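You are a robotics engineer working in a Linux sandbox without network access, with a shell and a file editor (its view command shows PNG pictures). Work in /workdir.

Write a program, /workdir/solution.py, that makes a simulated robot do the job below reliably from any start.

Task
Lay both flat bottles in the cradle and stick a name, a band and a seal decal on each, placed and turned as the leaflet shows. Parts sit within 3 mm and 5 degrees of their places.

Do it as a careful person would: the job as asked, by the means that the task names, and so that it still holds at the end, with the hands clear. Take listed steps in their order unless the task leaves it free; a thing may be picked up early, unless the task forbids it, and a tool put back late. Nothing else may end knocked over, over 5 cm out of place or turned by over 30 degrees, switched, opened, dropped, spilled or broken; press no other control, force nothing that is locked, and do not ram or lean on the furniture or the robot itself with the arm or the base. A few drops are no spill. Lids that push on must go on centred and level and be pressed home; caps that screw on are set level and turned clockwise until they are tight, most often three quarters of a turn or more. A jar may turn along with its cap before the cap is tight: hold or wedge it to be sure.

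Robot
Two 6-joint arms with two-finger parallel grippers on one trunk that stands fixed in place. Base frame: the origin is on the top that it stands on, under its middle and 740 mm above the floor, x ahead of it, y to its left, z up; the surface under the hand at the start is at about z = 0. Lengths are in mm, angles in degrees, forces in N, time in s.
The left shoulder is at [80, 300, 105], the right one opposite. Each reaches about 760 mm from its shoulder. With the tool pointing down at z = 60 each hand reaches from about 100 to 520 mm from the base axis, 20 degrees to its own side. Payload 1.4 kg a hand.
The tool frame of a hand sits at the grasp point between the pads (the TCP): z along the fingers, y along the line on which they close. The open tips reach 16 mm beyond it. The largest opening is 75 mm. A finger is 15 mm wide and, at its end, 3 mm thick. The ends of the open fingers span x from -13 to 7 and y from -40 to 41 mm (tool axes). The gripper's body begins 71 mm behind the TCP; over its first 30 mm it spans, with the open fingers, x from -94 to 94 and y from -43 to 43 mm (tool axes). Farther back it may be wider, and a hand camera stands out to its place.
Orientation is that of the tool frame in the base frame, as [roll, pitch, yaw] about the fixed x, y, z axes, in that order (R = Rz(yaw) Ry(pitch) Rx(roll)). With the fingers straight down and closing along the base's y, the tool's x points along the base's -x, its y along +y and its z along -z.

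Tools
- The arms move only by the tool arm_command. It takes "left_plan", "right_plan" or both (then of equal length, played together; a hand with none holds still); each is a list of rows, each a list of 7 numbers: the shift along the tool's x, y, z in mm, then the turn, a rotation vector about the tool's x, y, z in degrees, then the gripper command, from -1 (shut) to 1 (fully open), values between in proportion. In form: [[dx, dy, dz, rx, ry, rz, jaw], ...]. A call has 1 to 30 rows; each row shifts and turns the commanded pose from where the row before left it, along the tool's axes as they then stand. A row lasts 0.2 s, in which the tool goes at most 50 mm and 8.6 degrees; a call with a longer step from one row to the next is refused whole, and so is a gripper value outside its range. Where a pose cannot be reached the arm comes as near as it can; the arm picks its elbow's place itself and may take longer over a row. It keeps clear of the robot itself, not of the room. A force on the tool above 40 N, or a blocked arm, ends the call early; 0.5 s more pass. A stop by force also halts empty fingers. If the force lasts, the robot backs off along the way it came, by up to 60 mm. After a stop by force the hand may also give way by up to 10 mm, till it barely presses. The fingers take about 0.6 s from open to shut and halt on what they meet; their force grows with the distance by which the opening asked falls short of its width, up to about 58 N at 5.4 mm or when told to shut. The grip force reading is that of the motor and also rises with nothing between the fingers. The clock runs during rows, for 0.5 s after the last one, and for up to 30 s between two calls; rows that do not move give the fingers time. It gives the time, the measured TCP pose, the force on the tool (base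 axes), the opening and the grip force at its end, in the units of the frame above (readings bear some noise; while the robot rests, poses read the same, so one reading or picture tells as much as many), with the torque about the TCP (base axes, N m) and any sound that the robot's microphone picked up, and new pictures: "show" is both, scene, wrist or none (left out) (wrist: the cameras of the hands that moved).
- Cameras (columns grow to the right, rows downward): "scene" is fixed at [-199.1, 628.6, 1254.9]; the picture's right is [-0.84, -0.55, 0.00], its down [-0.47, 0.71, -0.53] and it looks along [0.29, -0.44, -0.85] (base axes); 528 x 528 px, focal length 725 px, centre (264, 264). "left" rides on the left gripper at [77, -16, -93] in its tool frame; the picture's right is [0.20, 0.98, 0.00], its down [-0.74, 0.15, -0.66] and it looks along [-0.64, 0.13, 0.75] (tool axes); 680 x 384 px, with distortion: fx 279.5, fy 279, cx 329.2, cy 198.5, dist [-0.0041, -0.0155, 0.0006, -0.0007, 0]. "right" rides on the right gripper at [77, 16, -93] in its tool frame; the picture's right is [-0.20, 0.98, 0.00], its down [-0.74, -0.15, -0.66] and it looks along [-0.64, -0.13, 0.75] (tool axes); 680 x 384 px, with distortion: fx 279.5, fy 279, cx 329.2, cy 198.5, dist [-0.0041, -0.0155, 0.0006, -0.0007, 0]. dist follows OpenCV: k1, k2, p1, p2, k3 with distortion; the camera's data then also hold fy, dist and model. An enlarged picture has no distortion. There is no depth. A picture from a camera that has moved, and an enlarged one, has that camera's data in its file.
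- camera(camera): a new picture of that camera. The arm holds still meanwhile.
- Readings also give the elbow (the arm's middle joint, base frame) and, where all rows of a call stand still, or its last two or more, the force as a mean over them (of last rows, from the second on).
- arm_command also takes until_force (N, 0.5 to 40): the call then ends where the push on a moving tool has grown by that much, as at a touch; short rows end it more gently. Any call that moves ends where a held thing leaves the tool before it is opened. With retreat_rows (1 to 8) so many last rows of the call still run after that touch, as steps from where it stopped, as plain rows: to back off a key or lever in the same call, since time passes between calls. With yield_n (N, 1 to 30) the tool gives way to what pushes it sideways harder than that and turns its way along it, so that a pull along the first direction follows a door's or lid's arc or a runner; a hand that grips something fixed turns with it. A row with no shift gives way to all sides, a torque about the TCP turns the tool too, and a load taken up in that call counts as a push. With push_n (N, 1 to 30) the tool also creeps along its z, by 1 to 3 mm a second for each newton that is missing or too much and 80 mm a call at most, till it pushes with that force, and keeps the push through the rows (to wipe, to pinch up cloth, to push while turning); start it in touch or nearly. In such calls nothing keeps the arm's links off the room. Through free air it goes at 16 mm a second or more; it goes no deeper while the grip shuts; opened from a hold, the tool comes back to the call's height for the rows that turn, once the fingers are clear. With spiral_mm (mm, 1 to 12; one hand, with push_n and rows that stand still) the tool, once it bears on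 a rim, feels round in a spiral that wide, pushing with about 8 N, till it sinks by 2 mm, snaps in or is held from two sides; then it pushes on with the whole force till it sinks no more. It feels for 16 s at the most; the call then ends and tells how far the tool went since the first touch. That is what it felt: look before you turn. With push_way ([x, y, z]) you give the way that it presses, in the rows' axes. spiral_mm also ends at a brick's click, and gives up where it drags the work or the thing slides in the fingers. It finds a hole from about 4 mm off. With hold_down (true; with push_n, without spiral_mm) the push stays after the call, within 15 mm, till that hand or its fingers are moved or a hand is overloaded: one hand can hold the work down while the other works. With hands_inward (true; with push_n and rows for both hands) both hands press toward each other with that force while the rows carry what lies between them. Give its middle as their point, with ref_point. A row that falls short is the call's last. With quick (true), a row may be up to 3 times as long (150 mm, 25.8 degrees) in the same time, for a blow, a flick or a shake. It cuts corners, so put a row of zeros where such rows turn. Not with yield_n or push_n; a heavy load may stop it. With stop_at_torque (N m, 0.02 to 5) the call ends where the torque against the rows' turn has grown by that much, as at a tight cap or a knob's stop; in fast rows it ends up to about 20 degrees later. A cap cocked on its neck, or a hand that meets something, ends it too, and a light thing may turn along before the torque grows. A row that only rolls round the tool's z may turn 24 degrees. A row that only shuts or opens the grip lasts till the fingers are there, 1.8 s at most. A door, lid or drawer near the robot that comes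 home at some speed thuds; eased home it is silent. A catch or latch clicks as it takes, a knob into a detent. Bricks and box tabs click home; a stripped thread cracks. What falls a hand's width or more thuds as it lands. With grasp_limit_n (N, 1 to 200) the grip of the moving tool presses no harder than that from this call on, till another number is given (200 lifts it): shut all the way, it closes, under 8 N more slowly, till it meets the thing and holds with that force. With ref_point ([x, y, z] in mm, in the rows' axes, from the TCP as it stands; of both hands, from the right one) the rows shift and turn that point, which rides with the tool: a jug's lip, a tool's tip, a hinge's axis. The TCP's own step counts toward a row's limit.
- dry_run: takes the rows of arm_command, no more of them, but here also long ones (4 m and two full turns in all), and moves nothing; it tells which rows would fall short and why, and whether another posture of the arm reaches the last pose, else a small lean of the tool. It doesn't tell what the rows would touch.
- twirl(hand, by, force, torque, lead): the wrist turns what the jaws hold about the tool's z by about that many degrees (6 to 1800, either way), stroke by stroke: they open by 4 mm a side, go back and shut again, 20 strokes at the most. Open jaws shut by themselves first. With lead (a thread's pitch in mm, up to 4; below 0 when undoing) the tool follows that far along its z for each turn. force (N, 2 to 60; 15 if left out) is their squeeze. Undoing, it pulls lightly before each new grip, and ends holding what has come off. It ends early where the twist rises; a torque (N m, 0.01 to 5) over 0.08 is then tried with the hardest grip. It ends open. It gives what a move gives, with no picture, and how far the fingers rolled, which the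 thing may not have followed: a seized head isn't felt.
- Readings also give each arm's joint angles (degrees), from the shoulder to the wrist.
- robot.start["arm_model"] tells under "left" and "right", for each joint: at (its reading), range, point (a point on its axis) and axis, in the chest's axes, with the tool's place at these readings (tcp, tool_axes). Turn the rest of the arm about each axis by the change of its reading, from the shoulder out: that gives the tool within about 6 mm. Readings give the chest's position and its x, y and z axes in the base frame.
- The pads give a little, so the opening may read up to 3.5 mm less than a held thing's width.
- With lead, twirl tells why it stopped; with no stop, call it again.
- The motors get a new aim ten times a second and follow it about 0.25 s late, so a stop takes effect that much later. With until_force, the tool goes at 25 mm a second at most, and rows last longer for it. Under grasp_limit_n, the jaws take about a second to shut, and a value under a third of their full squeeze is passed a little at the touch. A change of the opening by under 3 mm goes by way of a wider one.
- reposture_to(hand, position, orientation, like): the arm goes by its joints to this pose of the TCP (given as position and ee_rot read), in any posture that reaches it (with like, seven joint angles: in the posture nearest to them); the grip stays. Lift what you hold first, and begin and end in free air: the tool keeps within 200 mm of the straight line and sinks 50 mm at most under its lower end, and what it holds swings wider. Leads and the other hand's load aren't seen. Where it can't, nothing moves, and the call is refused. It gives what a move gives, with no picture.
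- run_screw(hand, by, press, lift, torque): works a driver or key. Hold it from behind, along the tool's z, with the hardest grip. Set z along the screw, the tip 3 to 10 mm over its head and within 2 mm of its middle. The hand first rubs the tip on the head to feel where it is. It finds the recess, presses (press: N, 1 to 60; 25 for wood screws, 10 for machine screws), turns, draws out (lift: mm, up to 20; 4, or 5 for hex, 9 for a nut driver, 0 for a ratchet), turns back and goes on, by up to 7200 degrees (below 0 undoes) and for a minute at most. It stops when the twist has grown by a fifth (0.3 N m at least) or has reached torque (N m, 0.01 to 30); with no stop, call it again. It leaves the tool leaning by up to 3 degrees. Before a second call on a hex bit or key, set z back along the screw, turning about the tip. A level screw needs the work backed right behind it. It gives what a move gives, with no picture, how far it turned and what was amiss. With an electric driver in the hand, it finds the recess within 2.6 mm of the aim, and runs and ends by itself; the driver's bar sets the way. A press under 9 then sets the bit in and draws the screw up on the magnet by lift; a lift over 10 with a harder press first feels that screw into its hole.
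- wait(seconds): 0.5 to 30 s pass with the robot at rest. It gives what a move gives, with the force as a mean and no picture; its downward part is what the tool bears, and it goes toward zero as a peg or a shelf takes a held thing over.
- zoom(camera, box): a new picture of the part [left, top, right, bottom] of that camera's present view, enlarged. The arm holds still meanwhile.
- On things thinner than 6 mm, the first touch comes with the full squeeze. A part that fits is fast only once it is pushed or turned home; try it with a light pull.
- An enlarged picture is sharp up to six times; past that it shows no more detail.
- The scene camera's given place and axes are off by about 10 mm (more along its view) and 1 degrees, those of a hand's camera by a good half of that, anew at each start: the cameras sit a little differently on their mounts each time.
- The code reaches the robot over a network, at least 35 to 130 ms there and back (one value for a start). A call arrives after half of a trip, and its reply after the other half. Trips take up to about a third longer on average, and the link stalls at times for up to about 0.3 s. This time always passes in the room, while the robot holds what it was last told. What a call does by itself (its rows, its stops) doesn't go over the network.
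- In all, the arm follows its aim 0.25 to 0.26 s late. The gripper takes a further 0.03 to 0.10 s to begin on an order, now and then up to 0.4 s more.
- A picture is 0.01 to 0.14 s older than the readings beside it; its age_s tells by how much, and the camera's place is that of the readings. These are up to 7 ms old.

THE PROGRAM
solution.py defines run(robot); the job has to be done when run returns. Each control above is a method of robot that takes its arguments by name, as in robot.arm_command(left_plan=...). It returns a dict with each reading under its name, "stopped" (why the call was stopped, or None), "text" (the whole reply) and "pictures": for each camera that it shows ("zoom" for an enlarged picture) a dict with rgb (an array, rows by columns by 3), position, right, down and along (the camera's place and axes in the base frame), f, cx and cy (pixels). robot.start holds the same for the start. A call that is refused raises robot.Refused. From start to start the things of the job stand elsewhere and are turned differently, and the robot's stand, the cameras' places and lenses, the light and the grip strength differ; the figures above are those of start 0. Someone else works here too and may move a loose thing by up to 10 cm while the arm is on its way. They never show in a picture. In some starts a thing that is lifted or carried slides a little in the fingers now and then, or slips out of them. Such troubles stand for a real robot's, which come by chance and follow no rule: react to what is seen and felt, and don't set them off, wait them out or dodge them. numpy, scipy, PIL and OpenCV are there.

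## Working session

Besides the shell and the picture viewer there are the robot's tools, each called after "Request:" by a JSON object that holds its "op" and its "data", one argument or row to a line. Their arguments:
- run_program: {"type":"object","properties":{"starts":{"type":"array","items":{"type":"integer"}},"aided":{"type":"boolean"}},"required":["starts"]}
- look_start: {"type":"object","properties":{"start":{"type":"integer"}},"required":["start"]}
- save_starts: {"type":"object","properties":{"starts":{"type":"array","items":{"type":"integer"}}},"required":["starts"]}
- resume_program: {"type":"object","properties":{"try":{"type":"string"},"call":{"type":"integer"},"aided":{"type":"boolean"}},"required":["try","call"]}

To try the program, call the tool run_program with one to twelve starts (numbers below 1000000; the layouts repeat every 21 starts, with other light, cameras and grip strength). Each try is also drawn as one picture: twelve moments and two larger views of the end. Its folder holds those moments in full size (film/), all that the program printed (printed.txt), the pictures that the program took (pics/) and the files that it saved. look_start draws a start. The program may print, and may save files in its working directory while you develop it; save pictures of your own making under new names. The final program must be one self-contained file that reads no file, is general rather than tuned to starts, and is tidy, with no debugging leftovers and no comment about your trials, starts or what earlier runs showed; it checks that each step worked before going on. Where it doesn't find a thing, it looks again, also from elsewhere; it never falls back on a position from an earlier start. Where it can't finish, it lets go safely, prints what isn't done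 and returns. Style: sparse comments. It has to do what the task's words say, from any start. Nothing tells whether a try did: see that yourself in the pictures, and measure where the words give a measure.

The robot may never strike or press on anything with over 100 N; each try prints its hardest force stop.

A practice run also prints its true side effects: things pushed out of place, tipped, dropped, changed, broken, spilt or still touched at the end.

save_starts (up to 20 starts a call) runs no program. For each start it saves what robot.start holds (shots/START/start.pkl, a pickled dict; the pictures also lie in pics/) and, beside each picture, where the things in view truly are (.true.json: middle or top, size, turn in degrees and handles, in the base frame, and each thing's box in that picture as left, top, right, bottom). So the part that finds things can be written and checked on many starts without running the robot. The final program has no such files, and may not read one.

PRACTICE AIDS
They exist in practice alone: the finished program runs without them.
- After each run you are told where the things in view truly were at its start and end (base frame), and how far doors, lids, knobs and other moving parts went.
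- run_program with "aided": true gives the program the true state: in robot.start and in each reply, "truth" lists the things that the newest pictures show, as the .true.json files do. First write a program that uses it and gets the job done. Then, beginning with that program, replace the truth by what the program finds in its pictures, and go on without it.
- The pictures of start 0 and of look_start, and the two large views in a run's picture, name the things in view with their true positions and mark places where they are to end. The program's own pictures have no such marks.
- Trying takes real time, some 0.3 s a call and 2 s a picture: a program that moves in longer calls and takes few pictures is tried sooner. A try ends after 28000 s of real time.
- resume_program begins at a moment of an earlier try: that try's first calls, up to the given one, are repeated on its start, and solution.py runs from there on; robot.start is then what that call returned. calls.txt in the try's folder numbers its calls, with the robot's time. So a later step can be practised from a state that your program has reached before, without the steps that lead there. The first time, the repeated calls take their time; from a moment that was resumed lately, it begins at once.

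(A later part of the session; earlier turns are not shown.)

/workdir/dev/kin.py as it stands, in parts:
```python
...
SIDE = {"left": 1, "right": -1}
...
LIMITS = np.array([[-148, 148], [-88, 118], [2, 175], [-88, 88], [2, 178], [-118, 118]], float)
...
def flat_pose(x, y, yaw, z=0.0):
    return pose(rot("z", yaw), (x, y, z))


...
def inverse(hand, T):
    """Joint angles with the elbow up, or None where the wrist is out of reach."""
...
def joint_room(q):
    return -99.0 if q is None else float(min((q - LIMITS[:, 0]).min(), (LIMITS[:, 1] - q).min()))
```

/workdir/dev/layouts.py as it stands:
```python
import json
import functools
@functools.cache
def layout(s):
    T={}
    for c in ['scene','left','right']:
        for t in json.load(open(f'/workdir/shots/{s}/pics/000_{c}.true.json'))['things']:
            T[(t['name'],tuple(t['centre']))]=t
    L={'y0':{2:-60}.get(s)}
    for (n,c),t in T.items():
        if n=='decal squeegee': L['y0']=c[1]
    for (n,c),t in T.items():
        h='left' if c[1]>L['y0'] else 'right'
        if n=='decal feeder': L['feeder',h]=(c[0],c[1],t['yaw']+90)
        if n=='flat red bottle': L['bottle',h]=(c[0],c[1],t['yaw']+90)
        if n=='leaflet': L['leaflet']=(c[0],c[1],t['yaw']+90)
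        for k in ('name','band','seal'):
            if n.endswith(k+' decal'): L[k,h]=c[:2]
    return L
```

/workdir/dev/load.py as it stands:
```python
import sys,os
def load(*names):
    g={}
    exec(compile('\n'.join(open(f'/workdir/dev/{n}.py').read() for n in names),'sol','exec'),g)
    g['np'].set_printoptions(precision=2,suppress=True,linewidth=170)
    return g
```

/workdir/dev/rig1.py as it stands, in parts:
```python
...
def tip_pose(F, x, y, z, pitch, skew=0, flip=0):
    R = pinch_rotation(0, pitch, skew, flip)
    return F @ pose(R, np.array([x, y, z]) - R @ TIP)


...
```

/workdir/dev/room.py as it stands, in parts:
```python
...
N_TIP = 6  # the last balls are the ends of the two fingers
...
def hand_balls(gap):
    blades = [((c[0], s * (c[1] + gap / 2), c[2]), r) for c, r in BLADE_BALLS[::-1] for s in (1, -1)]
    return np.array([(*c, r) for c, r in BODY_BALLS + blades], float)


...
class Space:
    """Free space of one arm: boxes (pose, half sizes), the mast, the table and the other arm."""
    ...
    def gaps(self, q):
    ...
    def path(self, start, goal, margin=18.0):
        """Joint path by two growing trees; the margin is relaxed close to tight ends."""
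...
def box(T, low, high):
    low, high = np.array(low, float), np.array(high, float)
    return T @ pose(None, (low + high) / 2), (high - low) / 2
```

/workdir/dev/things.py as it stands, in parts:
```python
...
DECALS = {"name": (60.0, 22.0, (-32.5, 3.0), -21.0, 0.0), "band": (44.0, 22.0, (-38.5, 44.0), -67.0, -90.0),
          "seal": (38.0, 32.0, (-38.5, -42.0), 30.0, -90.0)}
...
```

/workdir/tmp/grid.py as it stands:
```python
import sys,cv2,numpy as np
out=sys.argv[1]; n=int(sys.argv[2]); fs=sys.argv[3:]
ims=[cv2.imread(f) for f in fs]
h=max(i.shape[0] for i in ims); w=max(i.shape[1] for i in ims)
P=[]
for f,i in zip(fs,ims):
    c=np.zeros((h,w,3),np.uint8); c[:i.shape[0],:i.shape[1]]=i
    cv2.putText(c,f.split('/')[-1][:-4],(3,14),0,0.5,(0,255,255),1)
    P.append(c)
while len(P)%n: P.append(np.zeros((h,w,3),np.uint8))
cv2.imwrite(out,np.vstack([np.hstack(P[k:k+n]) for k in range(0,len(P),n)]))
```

```bash
cd /workdir && cat > tmp/d5.py <<'EOF'
import sys; sys.path.insert(0,'dev')
from load import load; globals().update(load('kin','room','cam','edge','things','belief','rig1'))
from layouts import layout
# place feasibility: lowest pitch for each skew/flip
def boxes(L):
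    C=flat_pose(165,L['y0'],0)
    B=[box(C,(-96,-112,0),(92,112,44)),box(C,(138,-60,0),(162,60,56))]
    for h in SIDE:
        F=flat_pose(*L['feeder',h]); B+=[box(F,(-61,-66,72),(41,66,76)),box(F,(-41,-66,0),(41,66,76))]
        B.append(box(C,(-84,68*SIDE[h]-29,26),(61,68*SIDE[h]+29,60)))
    return B
def ok(sp,h,T):
    q=inverse(h,T)
    if joint_room(q)<6: return -99
    room,robot=sp.gaps(q)
    return min(room[:-N_TIP].min()+4,robot.min()-8)
def place_ok(L,h,k,al,sk,fl,sp):
    a,b,_,along,turn=DECALS[k]
    D=flat_pose(168+along,L['y0']+68*SIDE[h],turn); free=a-12
    ca,sa=math.cos(math.radians(al)),math.sin(math.radians(al))
    return min(ok(sp,h,tip_pose(D,x,0,z,al,sk,fl)) for x,z in ((a/2-free*ca,60+free*sa+15),(a/2-free+2,66),(-a/2-12,67)))
def pick_ok(L,h,k,al,sk,fl,sp):
    a,b,(cx,cy),_,_=DECALS[k]; F=flat_pose(*L['feeder',h]); e=cx-a/2
    return min(ok(sp,h,tip_pose(F,x,cy,z,al,sk,fl)) for x,z in ((e+6,76),(e+4,100),(e+16,86),(e+35,125)))
for s in range(20):
    L=layout(s); line=f"{s:2d} y0={L['y0']:4.0f} "
    for h in SIDE:
        sp=Space(h,boxes(L),None,hand_balls(16))
        for k in DECALS:
            best=None
            for fl in (0,1):
                for sk in (0,10,-10,20,-20,30,-30):
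                    p=next((al for al in range(45,96,5) if pick_ok(L,h,k,al,sk,fl,sp)>4),None)
                    if p is None: continue
                    q=next((al for al in range(45,96,5) if place_ok(L,h,k,al,sk,fl,sp)>4),None)
                    if q is None: continue
                    c=max(p,60)+max(q,60)+abs(sk)*0.7+0.1*(p+q)
                    if best is None or c<best[0]: best=(c,fl,sk,p,q)
            line+=f"| {h[0]} {k[:4]} "+("f%d s%3d %d/%d "%best[1:] if best else "-- NONE --    ")
    print(line)
EOF
time python3 tmp/d5.py
```

```text
 0 y0= -60 | l name f0 s  0 45/65 | l band f0 s  0 45/45 | l seal f0 s  0 45/80 | r name f1 s  0 65/70 | r band f1 s  0 60/85 | r seal f0 s 20 65/70 
 1 y0= -10 | l name f0 s  0 45/65 | l band f0 s  0 45/45 | l seal -- NONE --    | r name f1 s  0 45/65 | r band f1 s  0 45/85 | r seal f0 s  0 45/80 
 2 y0= -60 | l name f0 s  0 75/65 | l band f1 s  0 70/45 | l seal f0 s 10 65/45 | r name f1 s  0 70/70 | r band f1 s  0 70/85 | r seal f0 s 10 55/75 
 3 y0= -60 | l name f0 s  0 75/65 | l band -- NONE --    | l seal f0 s  0 55/80 | r name f1 s  0 45/70 | r band f1 s  0 45/85 | r seal f1 s  0 50/80 
 4 y0= -60 | l name f0 s  0 60/65 | l band f0 s  0 60/45 | l seal f0 s 10 45/45 | r name f1 s  0 45/70 | r band f1 s  0 45/85 | r seal f1 s  0 45/80 
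 5 y0= -10 | l name f0 s  0 45/65 | l band f0 s  0 45/45 | l seal f0 s 10 45/65 | r name f1 s  0 75/65 | r band f1 s  0 70/85 | r seal -- NONE --    
 6 y0=  40 | l name f0 s  0 45/70 | l band f1 s  0 45/50 | l seal f1 s  0 45/45 | r name f1 s  0 50/65 | r band f1 s-10 45/85 | r seal f1 s  0 50/85 
 7 y0= -60 | l name f0 s-10 70/65 | l band f0 s-10 80/45 | l seal f0 s  0 80/80 | r name f1 s-10 85/70 | r band f0 s  0 65/90 | r seal f0 s 10 45/75 
 8 y0=  40 | l name f0 s  0 45/70 | l band f0 s  0 55/60 | l seal f0 s 20 45/50 | r name -- NONE --    | r band -- NONE --    | r seal -- NONE --    
 9 y0= -60 | l name -- NONE --    | l band -- NONE --    | l seal f0 s  0 70/80 | r name f1 s  0 45/70 | r band f1 s  0 45/85 | r seal f1 s  0 45/80 
10 y0= -60 | l name f0 s  0 50/65 | l band f0 s  0 60/45 | l seal f0 s 10 50/45 | r name f1 s  0 45/70 | r band f1 s  0 45/85 | r seal f1 s  0 45/80 
11 y0=  40 | l name f0 s  0 45/70 | l band f1 s  0 55/50 | l seal f1 s-20 45/45 | r name f1 s  0 80/65 | r band -- NONE --    | r seal f1 s 10 90/80 
12 y0= -60 | l name f0 s  0 45/65 | l band f0 s  0 45/45 | l seal f0 s 10 45/45 | r name f1 s  0 45/70 | r band f1 s  0 45/85 | r seal f1 s  0 45/80 
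13 y0=  40 | l name f0 s  0 55/70 | l band f0 s  0 70/60 | l seal f0 s 10 45/90 | r name f1 s  0 45/65 | r band f1 s-10 45/85 | r seal f1 s  0 45/85 
14 y0=  40 | l name f0 s  0 45/70 | l band f1 s  0 45/50 | l seal f1 s  0 45/45 | r name f1 s  0 60/65 | r band f1 s-10 45/85 | r seal f1 s  0 70/85 
15 y0= -60 | l name f0 s-10 60/65 | l band -- NONE --    | l seal f0 s  0 65/80 | r name f1 s  0 45/70 | r band f1 s  0 45/85 | r seal f1 s  0 45/80 
16 y0=  40 | l name f0 s  0 70/70 | l band f1 s  0 55/50 | l seal f1 s  0 65/45 | r name f1 s  0 55/65 | r band -- NONE --    | r seal f1 s  0 90/85 
17 y0= -60 | l name f0 s  0 45/65 | l band f0 s  0 45/45 | l seal f0 s 10 45/45 | r name f1 s  0 45/70 | r band f1 s  0 45/85 | r seal f1 s  0 50/80 
18 y0=  40 | l name f0 s  0 45/70 | l band f0 s  0 50/60 | l seal f0 s 20 45/50 | r name f1 s  0 50/65 | r band f1 s-10 45/85 | r seal f0 s  0 45/85 
19 y0=  40 | l name f0 s  0 45/70 | l band f0 s  0 45/60 | l seal f0 s 10 45/90 | r name f1 s  0 60/65 | r band f1 s-10 70/85 | r seal f1 s  0 65/85 
real	0m11.179s
user	0m11.051s
sys	0m0.100s
```

```bash
cd /workdir && cat > tmp/d6.py <<'EOF'
exec(open('tmp/d5.py').read().split('for s in range(20)')[0])
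def why(sp,h,T):
    q=inverse(h,T)
    if q is None: return (-99,'reach')
    jr=np.minimum(q-LIMITS[:,0],LIMITS[:,1]-q)
    room,robot=sp.gaps(q)
    return min((round(jr.min()*2-4),'J%d'%(jr.argmin()+1)),(round(room[:-N_TIP].min()+4),'room%d'%(room[:-N_TIP].argmin()+2)),(round(robot.min()-4),'rob%d'%(robot.argmin()+2)))
ok=why
for s,side,k in ((1,'left','seal'),(3,'left','band'),(5,'right','seal'),(8,'right','name'),(8,'right','band'),(8,'right','seal'),(9,'left','name'),(9,'left','band'),(11,'right','band'),(15,'left','band'),(16,'right','band'),(7,'left','band')):
    L=layout(s); print(s,side,k)
    for h in SIDE:
        sp=Space(h,boxes(L),None,hand_balls(16)); res=[]
        L2=dict(L); L2['feeder',h]=L['feeder',side]; L2['y0']=L['y0']+68*(SIDE[side]-SIDE[h])
        for fl in (0,1):
            for sk in range(-40,41,10):
                p=max((pick_ok(L2,h,k,al,sk,fl,sp),-al) for al in range(45,96,5))
                q=max((place_ok(L2,h,k,al,sk,fl,sp),-al) for al in range(45,96,5))
                res.append((min(p[0][0],q[0][0]),fl,sk,p,q))
        for r in sorted(res,reverse=True)[:2]: print('   ',h,r)
EOF
time python3 tmp/d6.py
```

```text
1 left seal
    left (7, 0, 0, ((18, 'J4'), -55), ((7, 'J6'), -95))
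    left (-6, 0, 10, ((-6, 'J4'), -60), ((21, 'J6'), -95))
    right (33, 1, 10, ((33, 'room50'), -70), ((37, 'J4'), -95))
    right (32, 1, 20, ((32, 'room50'), -70), ((39, 'room51'), -95))
3 left band
    left (2, 0, 0, ((2, 'J4'), -95), ((26, 'room51'), -50))
    left (-1, 0, 10, ((-1, 'J4'), -80), ((17, 'rob21'), -45))
    right (-5, 1, 10, ((24, 'J4'), -45), ((-5, 'rob35'), -80))
    right (-21, 1, 20, ((33, 'room50'), -65), ((-21, 'J4'), -70))
5 right seal
    left (-38, 0, -40, ((27, 'room51'), -80), ((-38, 'J6'), -80))
    left (-65, 1, -40, ((-65, 'J6'), -45), ((4, 'room21'), -60))
    right (5, 1, 0, ((5, 'J4'), -80), ((32, 'J4'), -95))
    right (5, 0, 0, ((5, 'J4'), -80), ((8, 'J4'), -80))
8 right name
    left (33, 0, -30, ((33, 'room51'), -85), ((38, 'room50'), -90))
    left (29, 0, -20, ((29, 'rob8'), -50), ((41, 'room50'), -90))
    right (-1, 1, 20, ((-1, 'rob35'), -95), ((41, 'room50'), -90))
    right (-1, 1, 10, ((-1, 'rob35'), -95), ((39, 'room50'), -80))
8 right band
    left (24, 0, -20, ((34, 'room51'), -75), ((24, 'J6'), -80))
    left (9, 0, -30, ((32, 'room51'), -80), ((9, 'J6'), -85))
    right (7, 1, 0, ((9, 'J4'), -90), ((7, 'rob35'), -85))
    right (3, 1, -10, ((3, 'J4'), -70), ((27, 'J4'), -95))
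8 right seal
    left (-24, 0, -30, ((31, 'room51'), -80), ((-24, 'J4'), -90))
    left (-42, 0, -40, ((28, 'room51'), -85), ((-42, 'J6'), -85))
    right (-11, 1, -10, ((-11, 'rob56'), -90), ((22, 'J4'), -95))
    right (-12, 1, 0, ((-12, 'rob52'), -95), ((33, 'J4'), -95))
9 left name
    left (5, 0, 0, ((5, 'rob35'), -90), ((22, 'J4'), -70))
    left (3, 0, -10, ((3, 'rob35'), -95), ((39, 'J4'), -80))
    right (33, 1, 30, ((33, 'room50'), -85), ((38, 'room50'), -90))
    right (33, 1, 20, ((33, 'room50'), -50), ((41, 'room50'), -90))
9 left band
    left (2, 0, -10, ((2, 'J4'), -90), ((33, 'room51'), -65))
    left (-1, 0, 0, ((-1, 'J4'), -90), ((28, 'room49'), -50))
    right (-31, 1, 40, ((28, 'room35'), -90), ((-31, 'rob34'), -95))
    right (-31, 1, 30, ((32, 'room51'), -90), ((-31, 'rob35'), -70))
11 right band
    left (28, 0, -10, ((34, 'J4'), -65), ((28, 'rob36'), -50))
    left (24, 0, -20, ((35, 'room51'), -85), ((24, 'J6'), -80))
    right (8, 1, -10, ((8, 'J4'), -65), ((27, 'J4'), -95))
    right (7, 1, 0, ((22, 'J4'), -55), ((7, 'rob35'), -85))
15 left band
    left (-1, 0, 0, ((-1, 'rob35'), -75), ((28, 'room49'), -50))
    left (-5, 0, 10, ((-5, 'J4'), -80), ((17, 'rob21'), -45))
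    right (11, 1, 0, ((29, 'rob9'), -45), ((11, 'J4'), -85))
    right (-5, 1, 10, ((33, 'room50'), -50), ((-5, 'rob35'), -80))
16 right band
    left (28, 0, -10, ((34, 'room51'), -65), ((28, 'rob36'), -50))
    left (24, 0, -20, ((34, 'room51'), -75), ((24, 'J6'), -80))
    right (7, 1, 0, ((17, 'J4'), -70), ((7, 'rob35'), -85))
    right (0, 1, -10, ((0, 'J4'), -70), ((27, 'J4'), -95))
7 left band
    left (18, 0, -20, ((18, 'rob35'), -85), ((21, 'J4'), -85))
    left (15, 0, -10, ((15, 'J4'), -90), ((29, 'rob21'), -80))
    right (11, 1, 0, ((26, 'J4'), -60), ((11, 'J4'), -85))
    right (2, 1, -10, ((2, 'rob9'), -50), ((25, 'room48'), -95))
real	0m15.496s
user	0m15.541s
sys	0m0.085s
```

```bash
cd /workdir && ls runs/007_start11/pics/*.png | xargs -n1 basename | tr '\n' ' '; sed -n '/^def run/,$p' runs/007_start11/solution.py | head -50
```

```text
000_left.png 000_right.png 000_scene.png 005_zoom.png 009_zoom.png 012_zoom.png 015_zoom.png 019_zoom.png 022_zoom.png def run(robot):
    def go(h,T,jaw):
        print(inverse(h,T))
        r=robot.reposture_to(hand=h,position=T[:3,3].tolist(),orientation=Rotation.from_matrix(T[:3,:3]).as_euler('xyz',degrees=True).tolist())
        r=robot.arm_command(**{h+'_plan':[[0,0,0,0,0,0,jaw]]})
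        print(h,r[h+'_joint angles'],r[h+'_finger_gap'])
    D=rot('y',180)
    go('left',pose(rot('z',-75)@rot('y',108),(215,40,215)),1)
    for yaw,jaw in ((0,1),(0,-0.8),(90,1),(90,-0.8),(-80,-0.8),(-80,1)):
        go('right',pose(rot('z',yaw)@D,(220 if yaw==0 else 250,-110,140)),jaw)
        robot.zoom(camera='left',box=[150,10,510,215])
```

```bash
cd /workdir/runs; python3 ../tmp/grid.py ../tmp/a.png 2 007_start11/pics/0*_zoom.png; python3 -c "
import cv2,numpy as np
i=cv2.imread('/workdir/tmp/a.png'); cv2.imwrite('/workdir/tmp/a.png',(255*(i/255.)**0.6).astype(np.uint8))"
```

```text
(no output)
```

View /workdir/tmp/a.png

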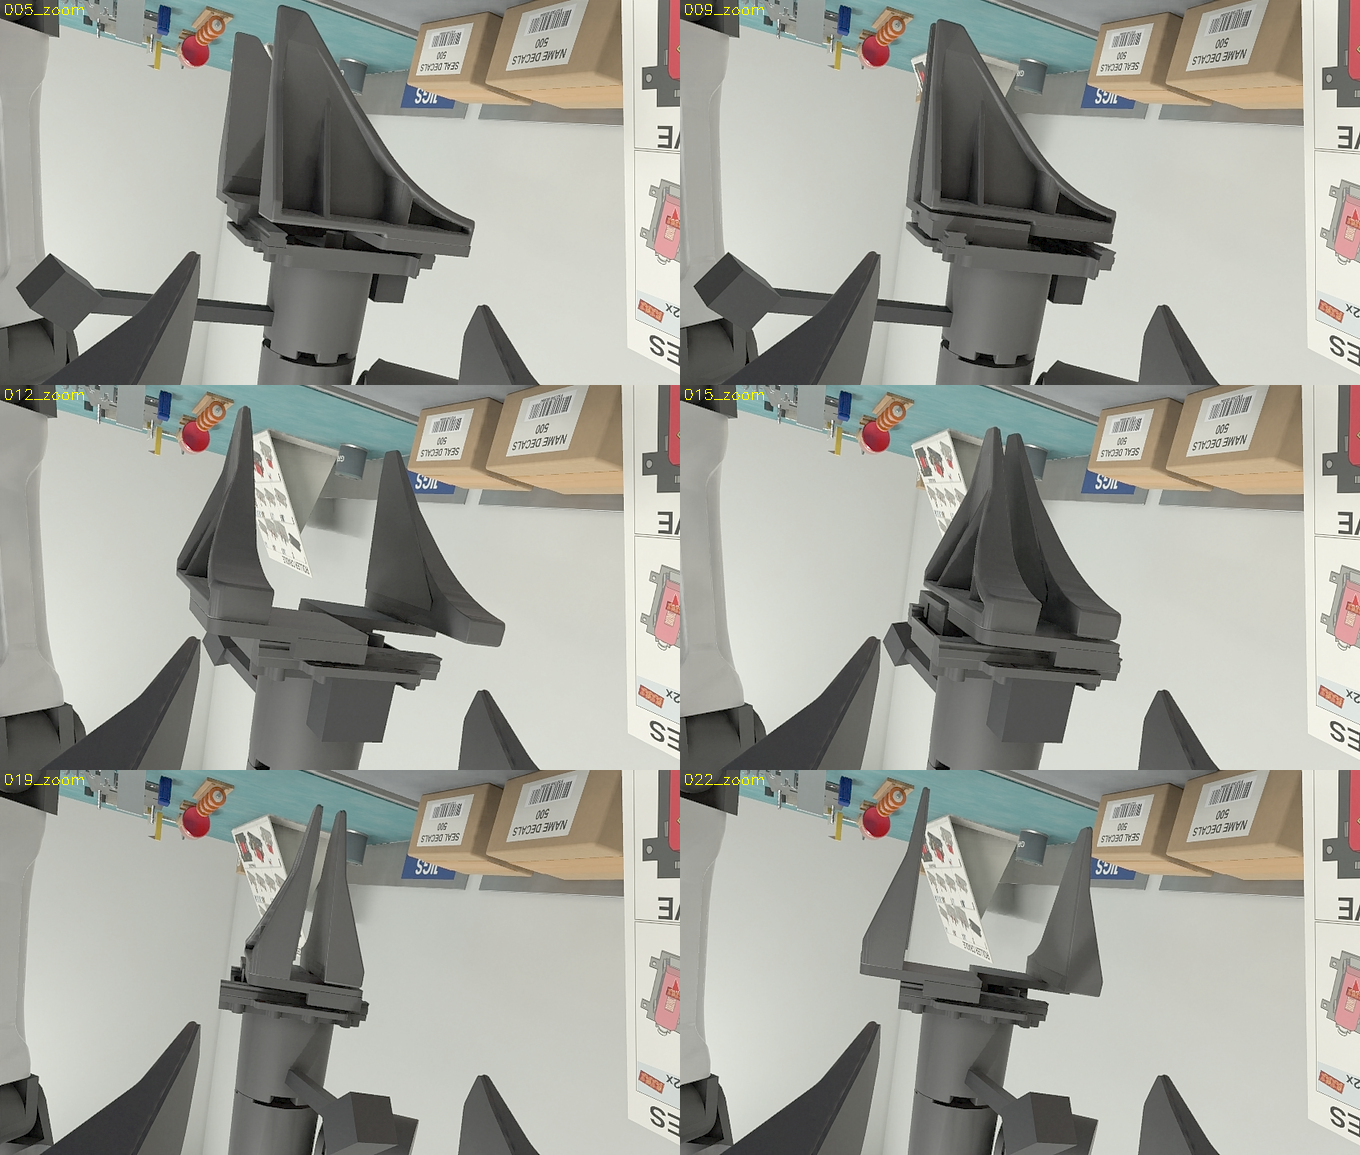

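```bash
cd /workdir && ls . dev tmp runs && wc -l dev/*.py && cat dev/kin.py dev/room.py dev/cam.py
```

```text
.:
dev
mk.sh
pics
runs
shots
solution.py
start0
tmp

dev:
arm0.py
belief.py
cam.py
edge.py
kin.py
layouts.py
load.py
rig1.py
room.py
things.py

runs:
002_start1
003_start8
004_start3
005_start18
006_start11
007_start11
008_start11
008_start4
009_start11
010_start4
011_start4
012_start4
013_start4
014_start4
015_start4
016_start4
017_start4
018_start4
019_start4
020_start4
021_start4
022_start4
023_start4
024_start1
024_start12
024_start15
024_start4
024_start7

tmp:
008_start11_fit.pkl
a.png
b.png
d1.py
d2.py
d3.py
d4.py
d5.py
d6.py
exp.py
exp_pinch.py
flip.py
geo.py
geo2.py
grid.py
km.py
m0.png
m1.png
m2.png
m3.png
mont.py
t1.py
t2.py
t3.py
t4.py
t5.py
up.py
   90 dev/arm0.py
  162 dev/belief.py
   45 dev/cam.py
   88 dev/edge.py
   98 dev/kin.py
   19 dev/layouts.py
    6 dev/load.py
  246 dev/rig1.py
  125 dev/room.py
   24 dev/things.py
  903 total
import math
import time

import cv2
import numpy as np
from scipy.optimize import least_squares
from scipy.spatial.transform import Rotation

SIDE = {"left": 1, "right": -1}
OTHER = {"left": "right", "right": "left"}
LIMITS = np.array([[-148, 148], [-88, 118], [2, 175], [-88, 88], [2, 178], [-118, 118]], float)
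WRIST_TO_TCP = np.array([44.0, 0.0, 166.3])


def rot(axis, deg):
    c, s = math.cos(math.radians(deg)), math.sin(math.radians(deg))
    if axis == "x":
        return np.array([[1, 0, 0], [0, c, -s], [0, s, c]])
    if axis == "y":
        return np.array([[c, 0, s], [0, 1, 0], [-s, 0, c]])
    return np.array([[c, -s, 0], [s, c, 0], [0, 0, 1]])


def pose(R=None, p=(0, 0, 0)):
    T = np.eye(4)
    if R is not None:
        T[:3, :3] = R
    T[:3, 3] = p
    return T


def flat_pose(x, y, yaw, z=0.0):
    return pose(rot("z", yaw), (x, y, z))


def inv(T):
    return pose(T[:3, :3].T, -T[:3, :3].T @ T[:3, 3])


def apply(T, pts):
    return np.asarray(pts, float) @ T[:3, :3].T + T[:3, 3]


def twist(v):
    """Pose from a shift (mm) and a rotation vector (degrees)."""
    return pose(cv2.Rodrigues(np.radians(np.asarray(v[3:6], float)))[0], v[:3])


def untwist(T):
    return np.r_[T[:3, 3], np.degrees(Rotation.from_matrix(T[:3, :3]).as_rotvec())]


def yaw_of(T):
    return math.degrees(math.atan2(T[1, 0], T[0, 0]))


def wrap(deg):
    return (deg + 180.0) % 360.0 - 180.0


def link_frames(hand, q):
    """Frames after each joint, and the tool frame."""
    s = SIDE[hand]
    T1 = pose(rot("z", -s * q[0]), (60, 300 * s, 105))
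    T2 = T1 @ pose(rot("y", q[1]), (20, 0, 0))
    T3 = T2 @ pose(rot("y", q[2]), (0, 0, 264))
    T4 = T3 @ pose(rot("y", q[3]), (-60, 0, 245))
    T5 = T4 @ pose(rot("x", s * (90 - q[4])), (0, 0, 74))
    T6 = T5 @ pose(rot("z", -s * q[5]))
    return [T1, T2, T3, T4, T5, T6, T6 @ pose(None, WRIST_TO_TCP)]


def forward(hand, q):
    return link_frames(hand, q)[-1]


def inverse(hand, T):
    """Joint angles with the elbow up, or None where the wrist is out of reach."""
    s = SIDE[hand]
    w = T[:3, 3] - T[:3, :3] @ WRIST_TO_TCP - (60, 300 * s, 105)
    az = math.degrees(math.atan2(w[1], w[0]))
    M = rot("z", -az) @ T[:3, :3]
    side = math.degrees(math.asin(np.clip(-M[1, 2], -1, 1)))
    pitch = math.degrees(math.atan2(M[0, 2], M[2, 2]))
    pitch = (pitch + 30) % 360 - 30
    roll = math.degrees(math.atan2(M[1, 0], M[1, 1]))
    r = math.hypot(w[0], w[1]) - 20 - 74 * math.sin(math.radians(pitch))
    z = w[2] - 74 * math.cos(math.radians(pitch))
    a, b, d = 264.0, math.hypot(60, 245), math.hypot(r, z)
    if not abs(a - b) + 1 < d < a + b - 1:
        return None
    q2 = math.degrees(math.atan2(r, z) - math.acos((a * a + d * d - b * b) / (2 * a * d)))
    q3 = math.degrees(math.acos((d * d - a * a - b * b) / (2 * a * b)) + math.atan2(60, 245))
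    return np.array([-s * az, q2, q3, pitch - q2 - q3, 90 - s * side, -s * roll])


def joint_room(q):
    return -99.0 if q is None else float(min((q - LIMITS[:, 0]).min(), (LIMITS[:, 1] - q).min()))


# ---------------------------------------------------------------- clearance and paths

LINK_BALLS = [  # frame index, centre, radius
    (0, (0, 0, -65), 45), (0, (12, 0, -5), 50),
    (1, (0, 0, 55), 38), (1, (0, 0, 100), 34), (1, (0, 0, 145), 34), (1, (0, 0, 190), 36), (1, (0, 0, 230), 42),
    (2, (0, 0, 0), 48), (2, (-45, 0, 45), 42), (2, (-60, 0, 95), 30), (2, (-60, 0, 140), 28),
    (2, (-60, 0, 185), 30), (3, (0, 0, 0), 42), (3, (-35, 0, 40), 26), (3, (-58, 0, 74), 34),
    (3, (-82, 0, 74), 33), (5, (0, 0, 0), 34), (5, (0, 0, 32), 31), (5, (0, 0, 60), 31),
]
BODY_BALLS = [((x, y, -80), 15) for x in (-78, -52, -27, -3) for y in (-30, 0, 30)] + [
    ((-78, 0, -103), 16), ((5, 0, -120), 9), ((30, 0, -114), 9), ((55, 0, -108), 12), ((80, 0, -100), 22)]
BLADE_BALLS = [((1, 1.5, 11), 6), ((-1, 2, 1), 8), ((-3, 3, -11), 10), ((-3, 5, -26), 10), ((-18, 5, -26), 10),
               ((-3, 8, -43), 11), ((-28, 8, -43), 13), ((-3, 10, -60), 12), ((-28, 10, -60), 13),
               ((-52, 10, -58), 13), ((-75, 10, -64), 11)]
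MAST = np.array([(0, 0, 10, 52), (0, 0, 55, 42)] + [(-0.36 * (z - 70), 0, z, 27) for z in range(90, 560, 30)], float)
N_LINK = len(LINK_BALLS)
N_TIP = 6  # the last balls are the ends of the two fingers
_link_frame = np.array([b[0] for b in LINK_BALLS])
_link_point = np.array([b[1] for b in LINK_BALLS], float)


def hand_balls(gap):
    blades = [((c[0], s * (c[1] + gap / 2), c[2]), r) for c, r in BLADE_BALLS[::-1] for s in (1, -1)]
    return np.array([(*c, r) for c, r in BODY_BALLS + blades], float)


def arm_balls(hand, q, tool):
    F = np.array(link_frames(hand, q))
    G = F[_link_frame]
    links = np.einsum("nij,nj->ni", G[:, :3, :3], _link_point) + G[:, :3, 3]
    return np.c_[np.r_[links, apply(F[-1], tool[:, :3])], np.r_[[b[2] for b in LINK_BALLS], tool[:, 3]]]


def ball_gaps(a, b):
    d = np.sqrt(((a[:, None, :3] - b[None, :, :3]) ** 2).sum(2))
    return (d - a[:, 3:] - b[:, 3]).min(1)


class Space:
    """Free space of one arm: boxes (pose, half sizes), the mast, the table and the other arm."""

    def __init__(self, hand, boxes, other, tool, near=None):
        self.hand, self.tool, self.near = hand, tool, near
        self.into = np.array([inv(T) for T, _ in boxes])
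        self.half = np.array([h for _, h in boxes], float)
        self.fixed = MAST if other is None else np.r_[MAST, other]

    def gaps(self, q):
        b = arm_balls(self.hand, q, self.tool)
        m = b[2:]
        local = np.einsum("kij,nj->kni", self.into[:, :3, :3], m[:, :3]) + self.into[:, None, :3, 3]
        out = np.abs(local) - self.half[:, None]
        d = np.linalg.norm(np.maximum(out, 0), axis=2) + np.minimum(out.max(2), 0)
        room = np.minimum(d.min(0), m[:, 2]) - m[:, 3]
        robot = ball_gaps(m, self.fixed)
        robot[11:] = np.minimum(robot[11:], ball_gaps(b[13:], b[:7]))
        robot[N_LINK - 2:] = np.minimum(robot[N_LINK - 2:], ball_gaps(b[N_LINK:], b[7:11]))
        return room, robot

    def clearance(self, q, tips=True):
        if joint_room(q) < 1.5:
            return -99.0
        room, robot = self.gaps(q)
        return float(min(room.min() if tips else room[:-N_TIP].min(), robot.min() - 4))

    def line_free(self, a, b, need):
        n = int(np.abs((b - a) * (1, 1, 1, 0.7, 0.5, 0.4)).max() / 1.6) + 1
        order = sorted(range(1, n + 1), key=lambda k: -(k & -k))
        return all(self.clearance(a + (b - a) * k / n) >= need(a + (b - a) * k / n) for k in order)

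    def path(self, start, goal, margin=18.0):
        """Joint path by two growing trees; the margin is relaxed close to tight ends."""
        ends = [(q, min(self.clearance(q), margin) - 1.5) for q in (start, goal)]

        def need(q):
            return min([margin] + [c + 0.8 * max(np.abs(q - e).max() - 3, 0) for e, c in ends])

        if self.line_free(start, goal, need):
            return [start, goal]
        rng = np.random.default_rng(1)
        low = np.maximum(np.minimum(start, goal) - (35, 45, 35, 50, 40, 50), LIMITS[:, 0] + 4)
        high = np.minimum(np.maximum(start, goal) + (35, 15, 25, 25, 40, 50), LIMITS[:, 1] - 4)
        trees = [([start], [-1]), ([goal], [-1])]

        def grow(tree, target, reach):
            nodes, parents = tree
            i = int(np.argmin(np.linalg.norm(np.array(nodes) - target, axis=1)))
            step = target - nodes[i]
            new = nodes[i] + step * min(1.0, reach / (np.linalg.norm(step) + 1e-9))
            if not self.line_free(nodes[i], new, need):
                return False
            nodes.append(new)
            parents.append(i)
            return True

        def chain(tree):
            i, out = len(tree[0]) - 1, []
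            while i >= 0:
                out.append(tree[0][i])
                i = tree[1][i]
            return out

        for k in range(900):
            a, b = trees[k % 2], trees[1 - k % 2]
            if grow(a, rng.uniform(low, high), rng.choice((12, 30, 60))) and grow(b, a[0][-1], 1e3):
                way = chain(trees[0])[::-1] + chain(trees[1])[1:]
                break
        else:
            return None
        for _ in range(25):
            if len(way) < 3:
                break
            i, j = sorted(rng.choice(len(way) - 1, 2, replace=False))
            a, b = (way[n] + (way[n + 1] - way[n]) * rng.choice((0, rng.random(), 1)) for n in (i, j))
            if self.line_free(a, b, need):
                way = way[:i + 1] + [a, b] + way[j + 1:]
                way = [q for n, q in enumerate(way) if n == 0 or np.abs(q - way[n - 1]).max() > 1e-6]
        return way


def box(T, low, high):
    low, high = np.array(low, float), np.array(high, float)
    return T @ pose(None, (low + high) / 2), (high - low) / 2


# ---------------------------------------------------------------- pictures

class View:
    """A picture with its lens; `told` is the camera's pose as the robot reports it."""

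    def __init__(self, pic, stance=None):
        self.rgb = np.asarray(pic["rgb"])
        self.f = np.array([pic["f"], pic.get("fy", pic["f"])], float)
        self.c = np.array([pic["cx"], pic["cy"]], float) - 0.5
        self.dist = np.array(pic["dist"], float) if pic.get("dist") is not None else np.zeros(5)
        u, _, vt = np.linalg.svd(np.c_[pic["right"], pic["down"], pic["along"]])
        self.told = pose(u @ vt, pic["position"])
        self.size = np.array(self.rgb.shape[1::-1])
        self.stance, self.maps, self.mask, self.spacing = stance, {}, None, 4.0

    def pixel(self, P):
        """Pixels of points given in the camera's frame."""
        xy = P[..., :2] / np.maximum(P[..., 2:], 1e-3)
        if self.dist.any():
            k1, k2, p1, p2, k3 = self.dist
            x, y = xy[..., 0], xy[..., 1]
            r2 = np.minimum(x * x + y * y, 2.6)
            k = 1 + r2 * (k1 + r2 * (k2 + r2 * k3))
            xy = np.stack([x * k + 2 * p1 * x * y + p2 * (r2 + 2 * x * x),
                           y * k + p1 * (r2 + 2 * y * y) + 2 * p2 * x * y], -1)
        return xy * self.f + self.c

    def rays(self, uv):
        K = np.array([[self.f[0], 0, self.c[0]], [0, self.f[1], self.c[1]], [0, 0, 1]])
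        xy = cv2.undistortPoints(np.asarray(uv, float).reshape(-1, 1, 2), K, self.dist).reshape(-1, 2)
        return np.c_[xy, np.ones(len(xy))]

    def inside(self, uv, edge=1):
        return ((uv >= edge) & (uv <= self.size - 1 - edge)).all(-1)


def sample(img, uv):
    uv = np.asarray(uv, np.float32)
    flat = uv.reshape(-1, 2)
    pad = -len(flat) % 1000
    grid = np.pad(flat, ((0, pad), (0, 0))).reshape(-1, 1000, 2)
    out = cv2.remap(img, grid, None, cv2.INTER_LINEAR, borderMode=cv2.BORDER_REPLICATE)
    return out.reshape(-1, *img.shape[2:])[:len(flat)].reshape(*uv.shape[:-1], *img.shape[2:])
```

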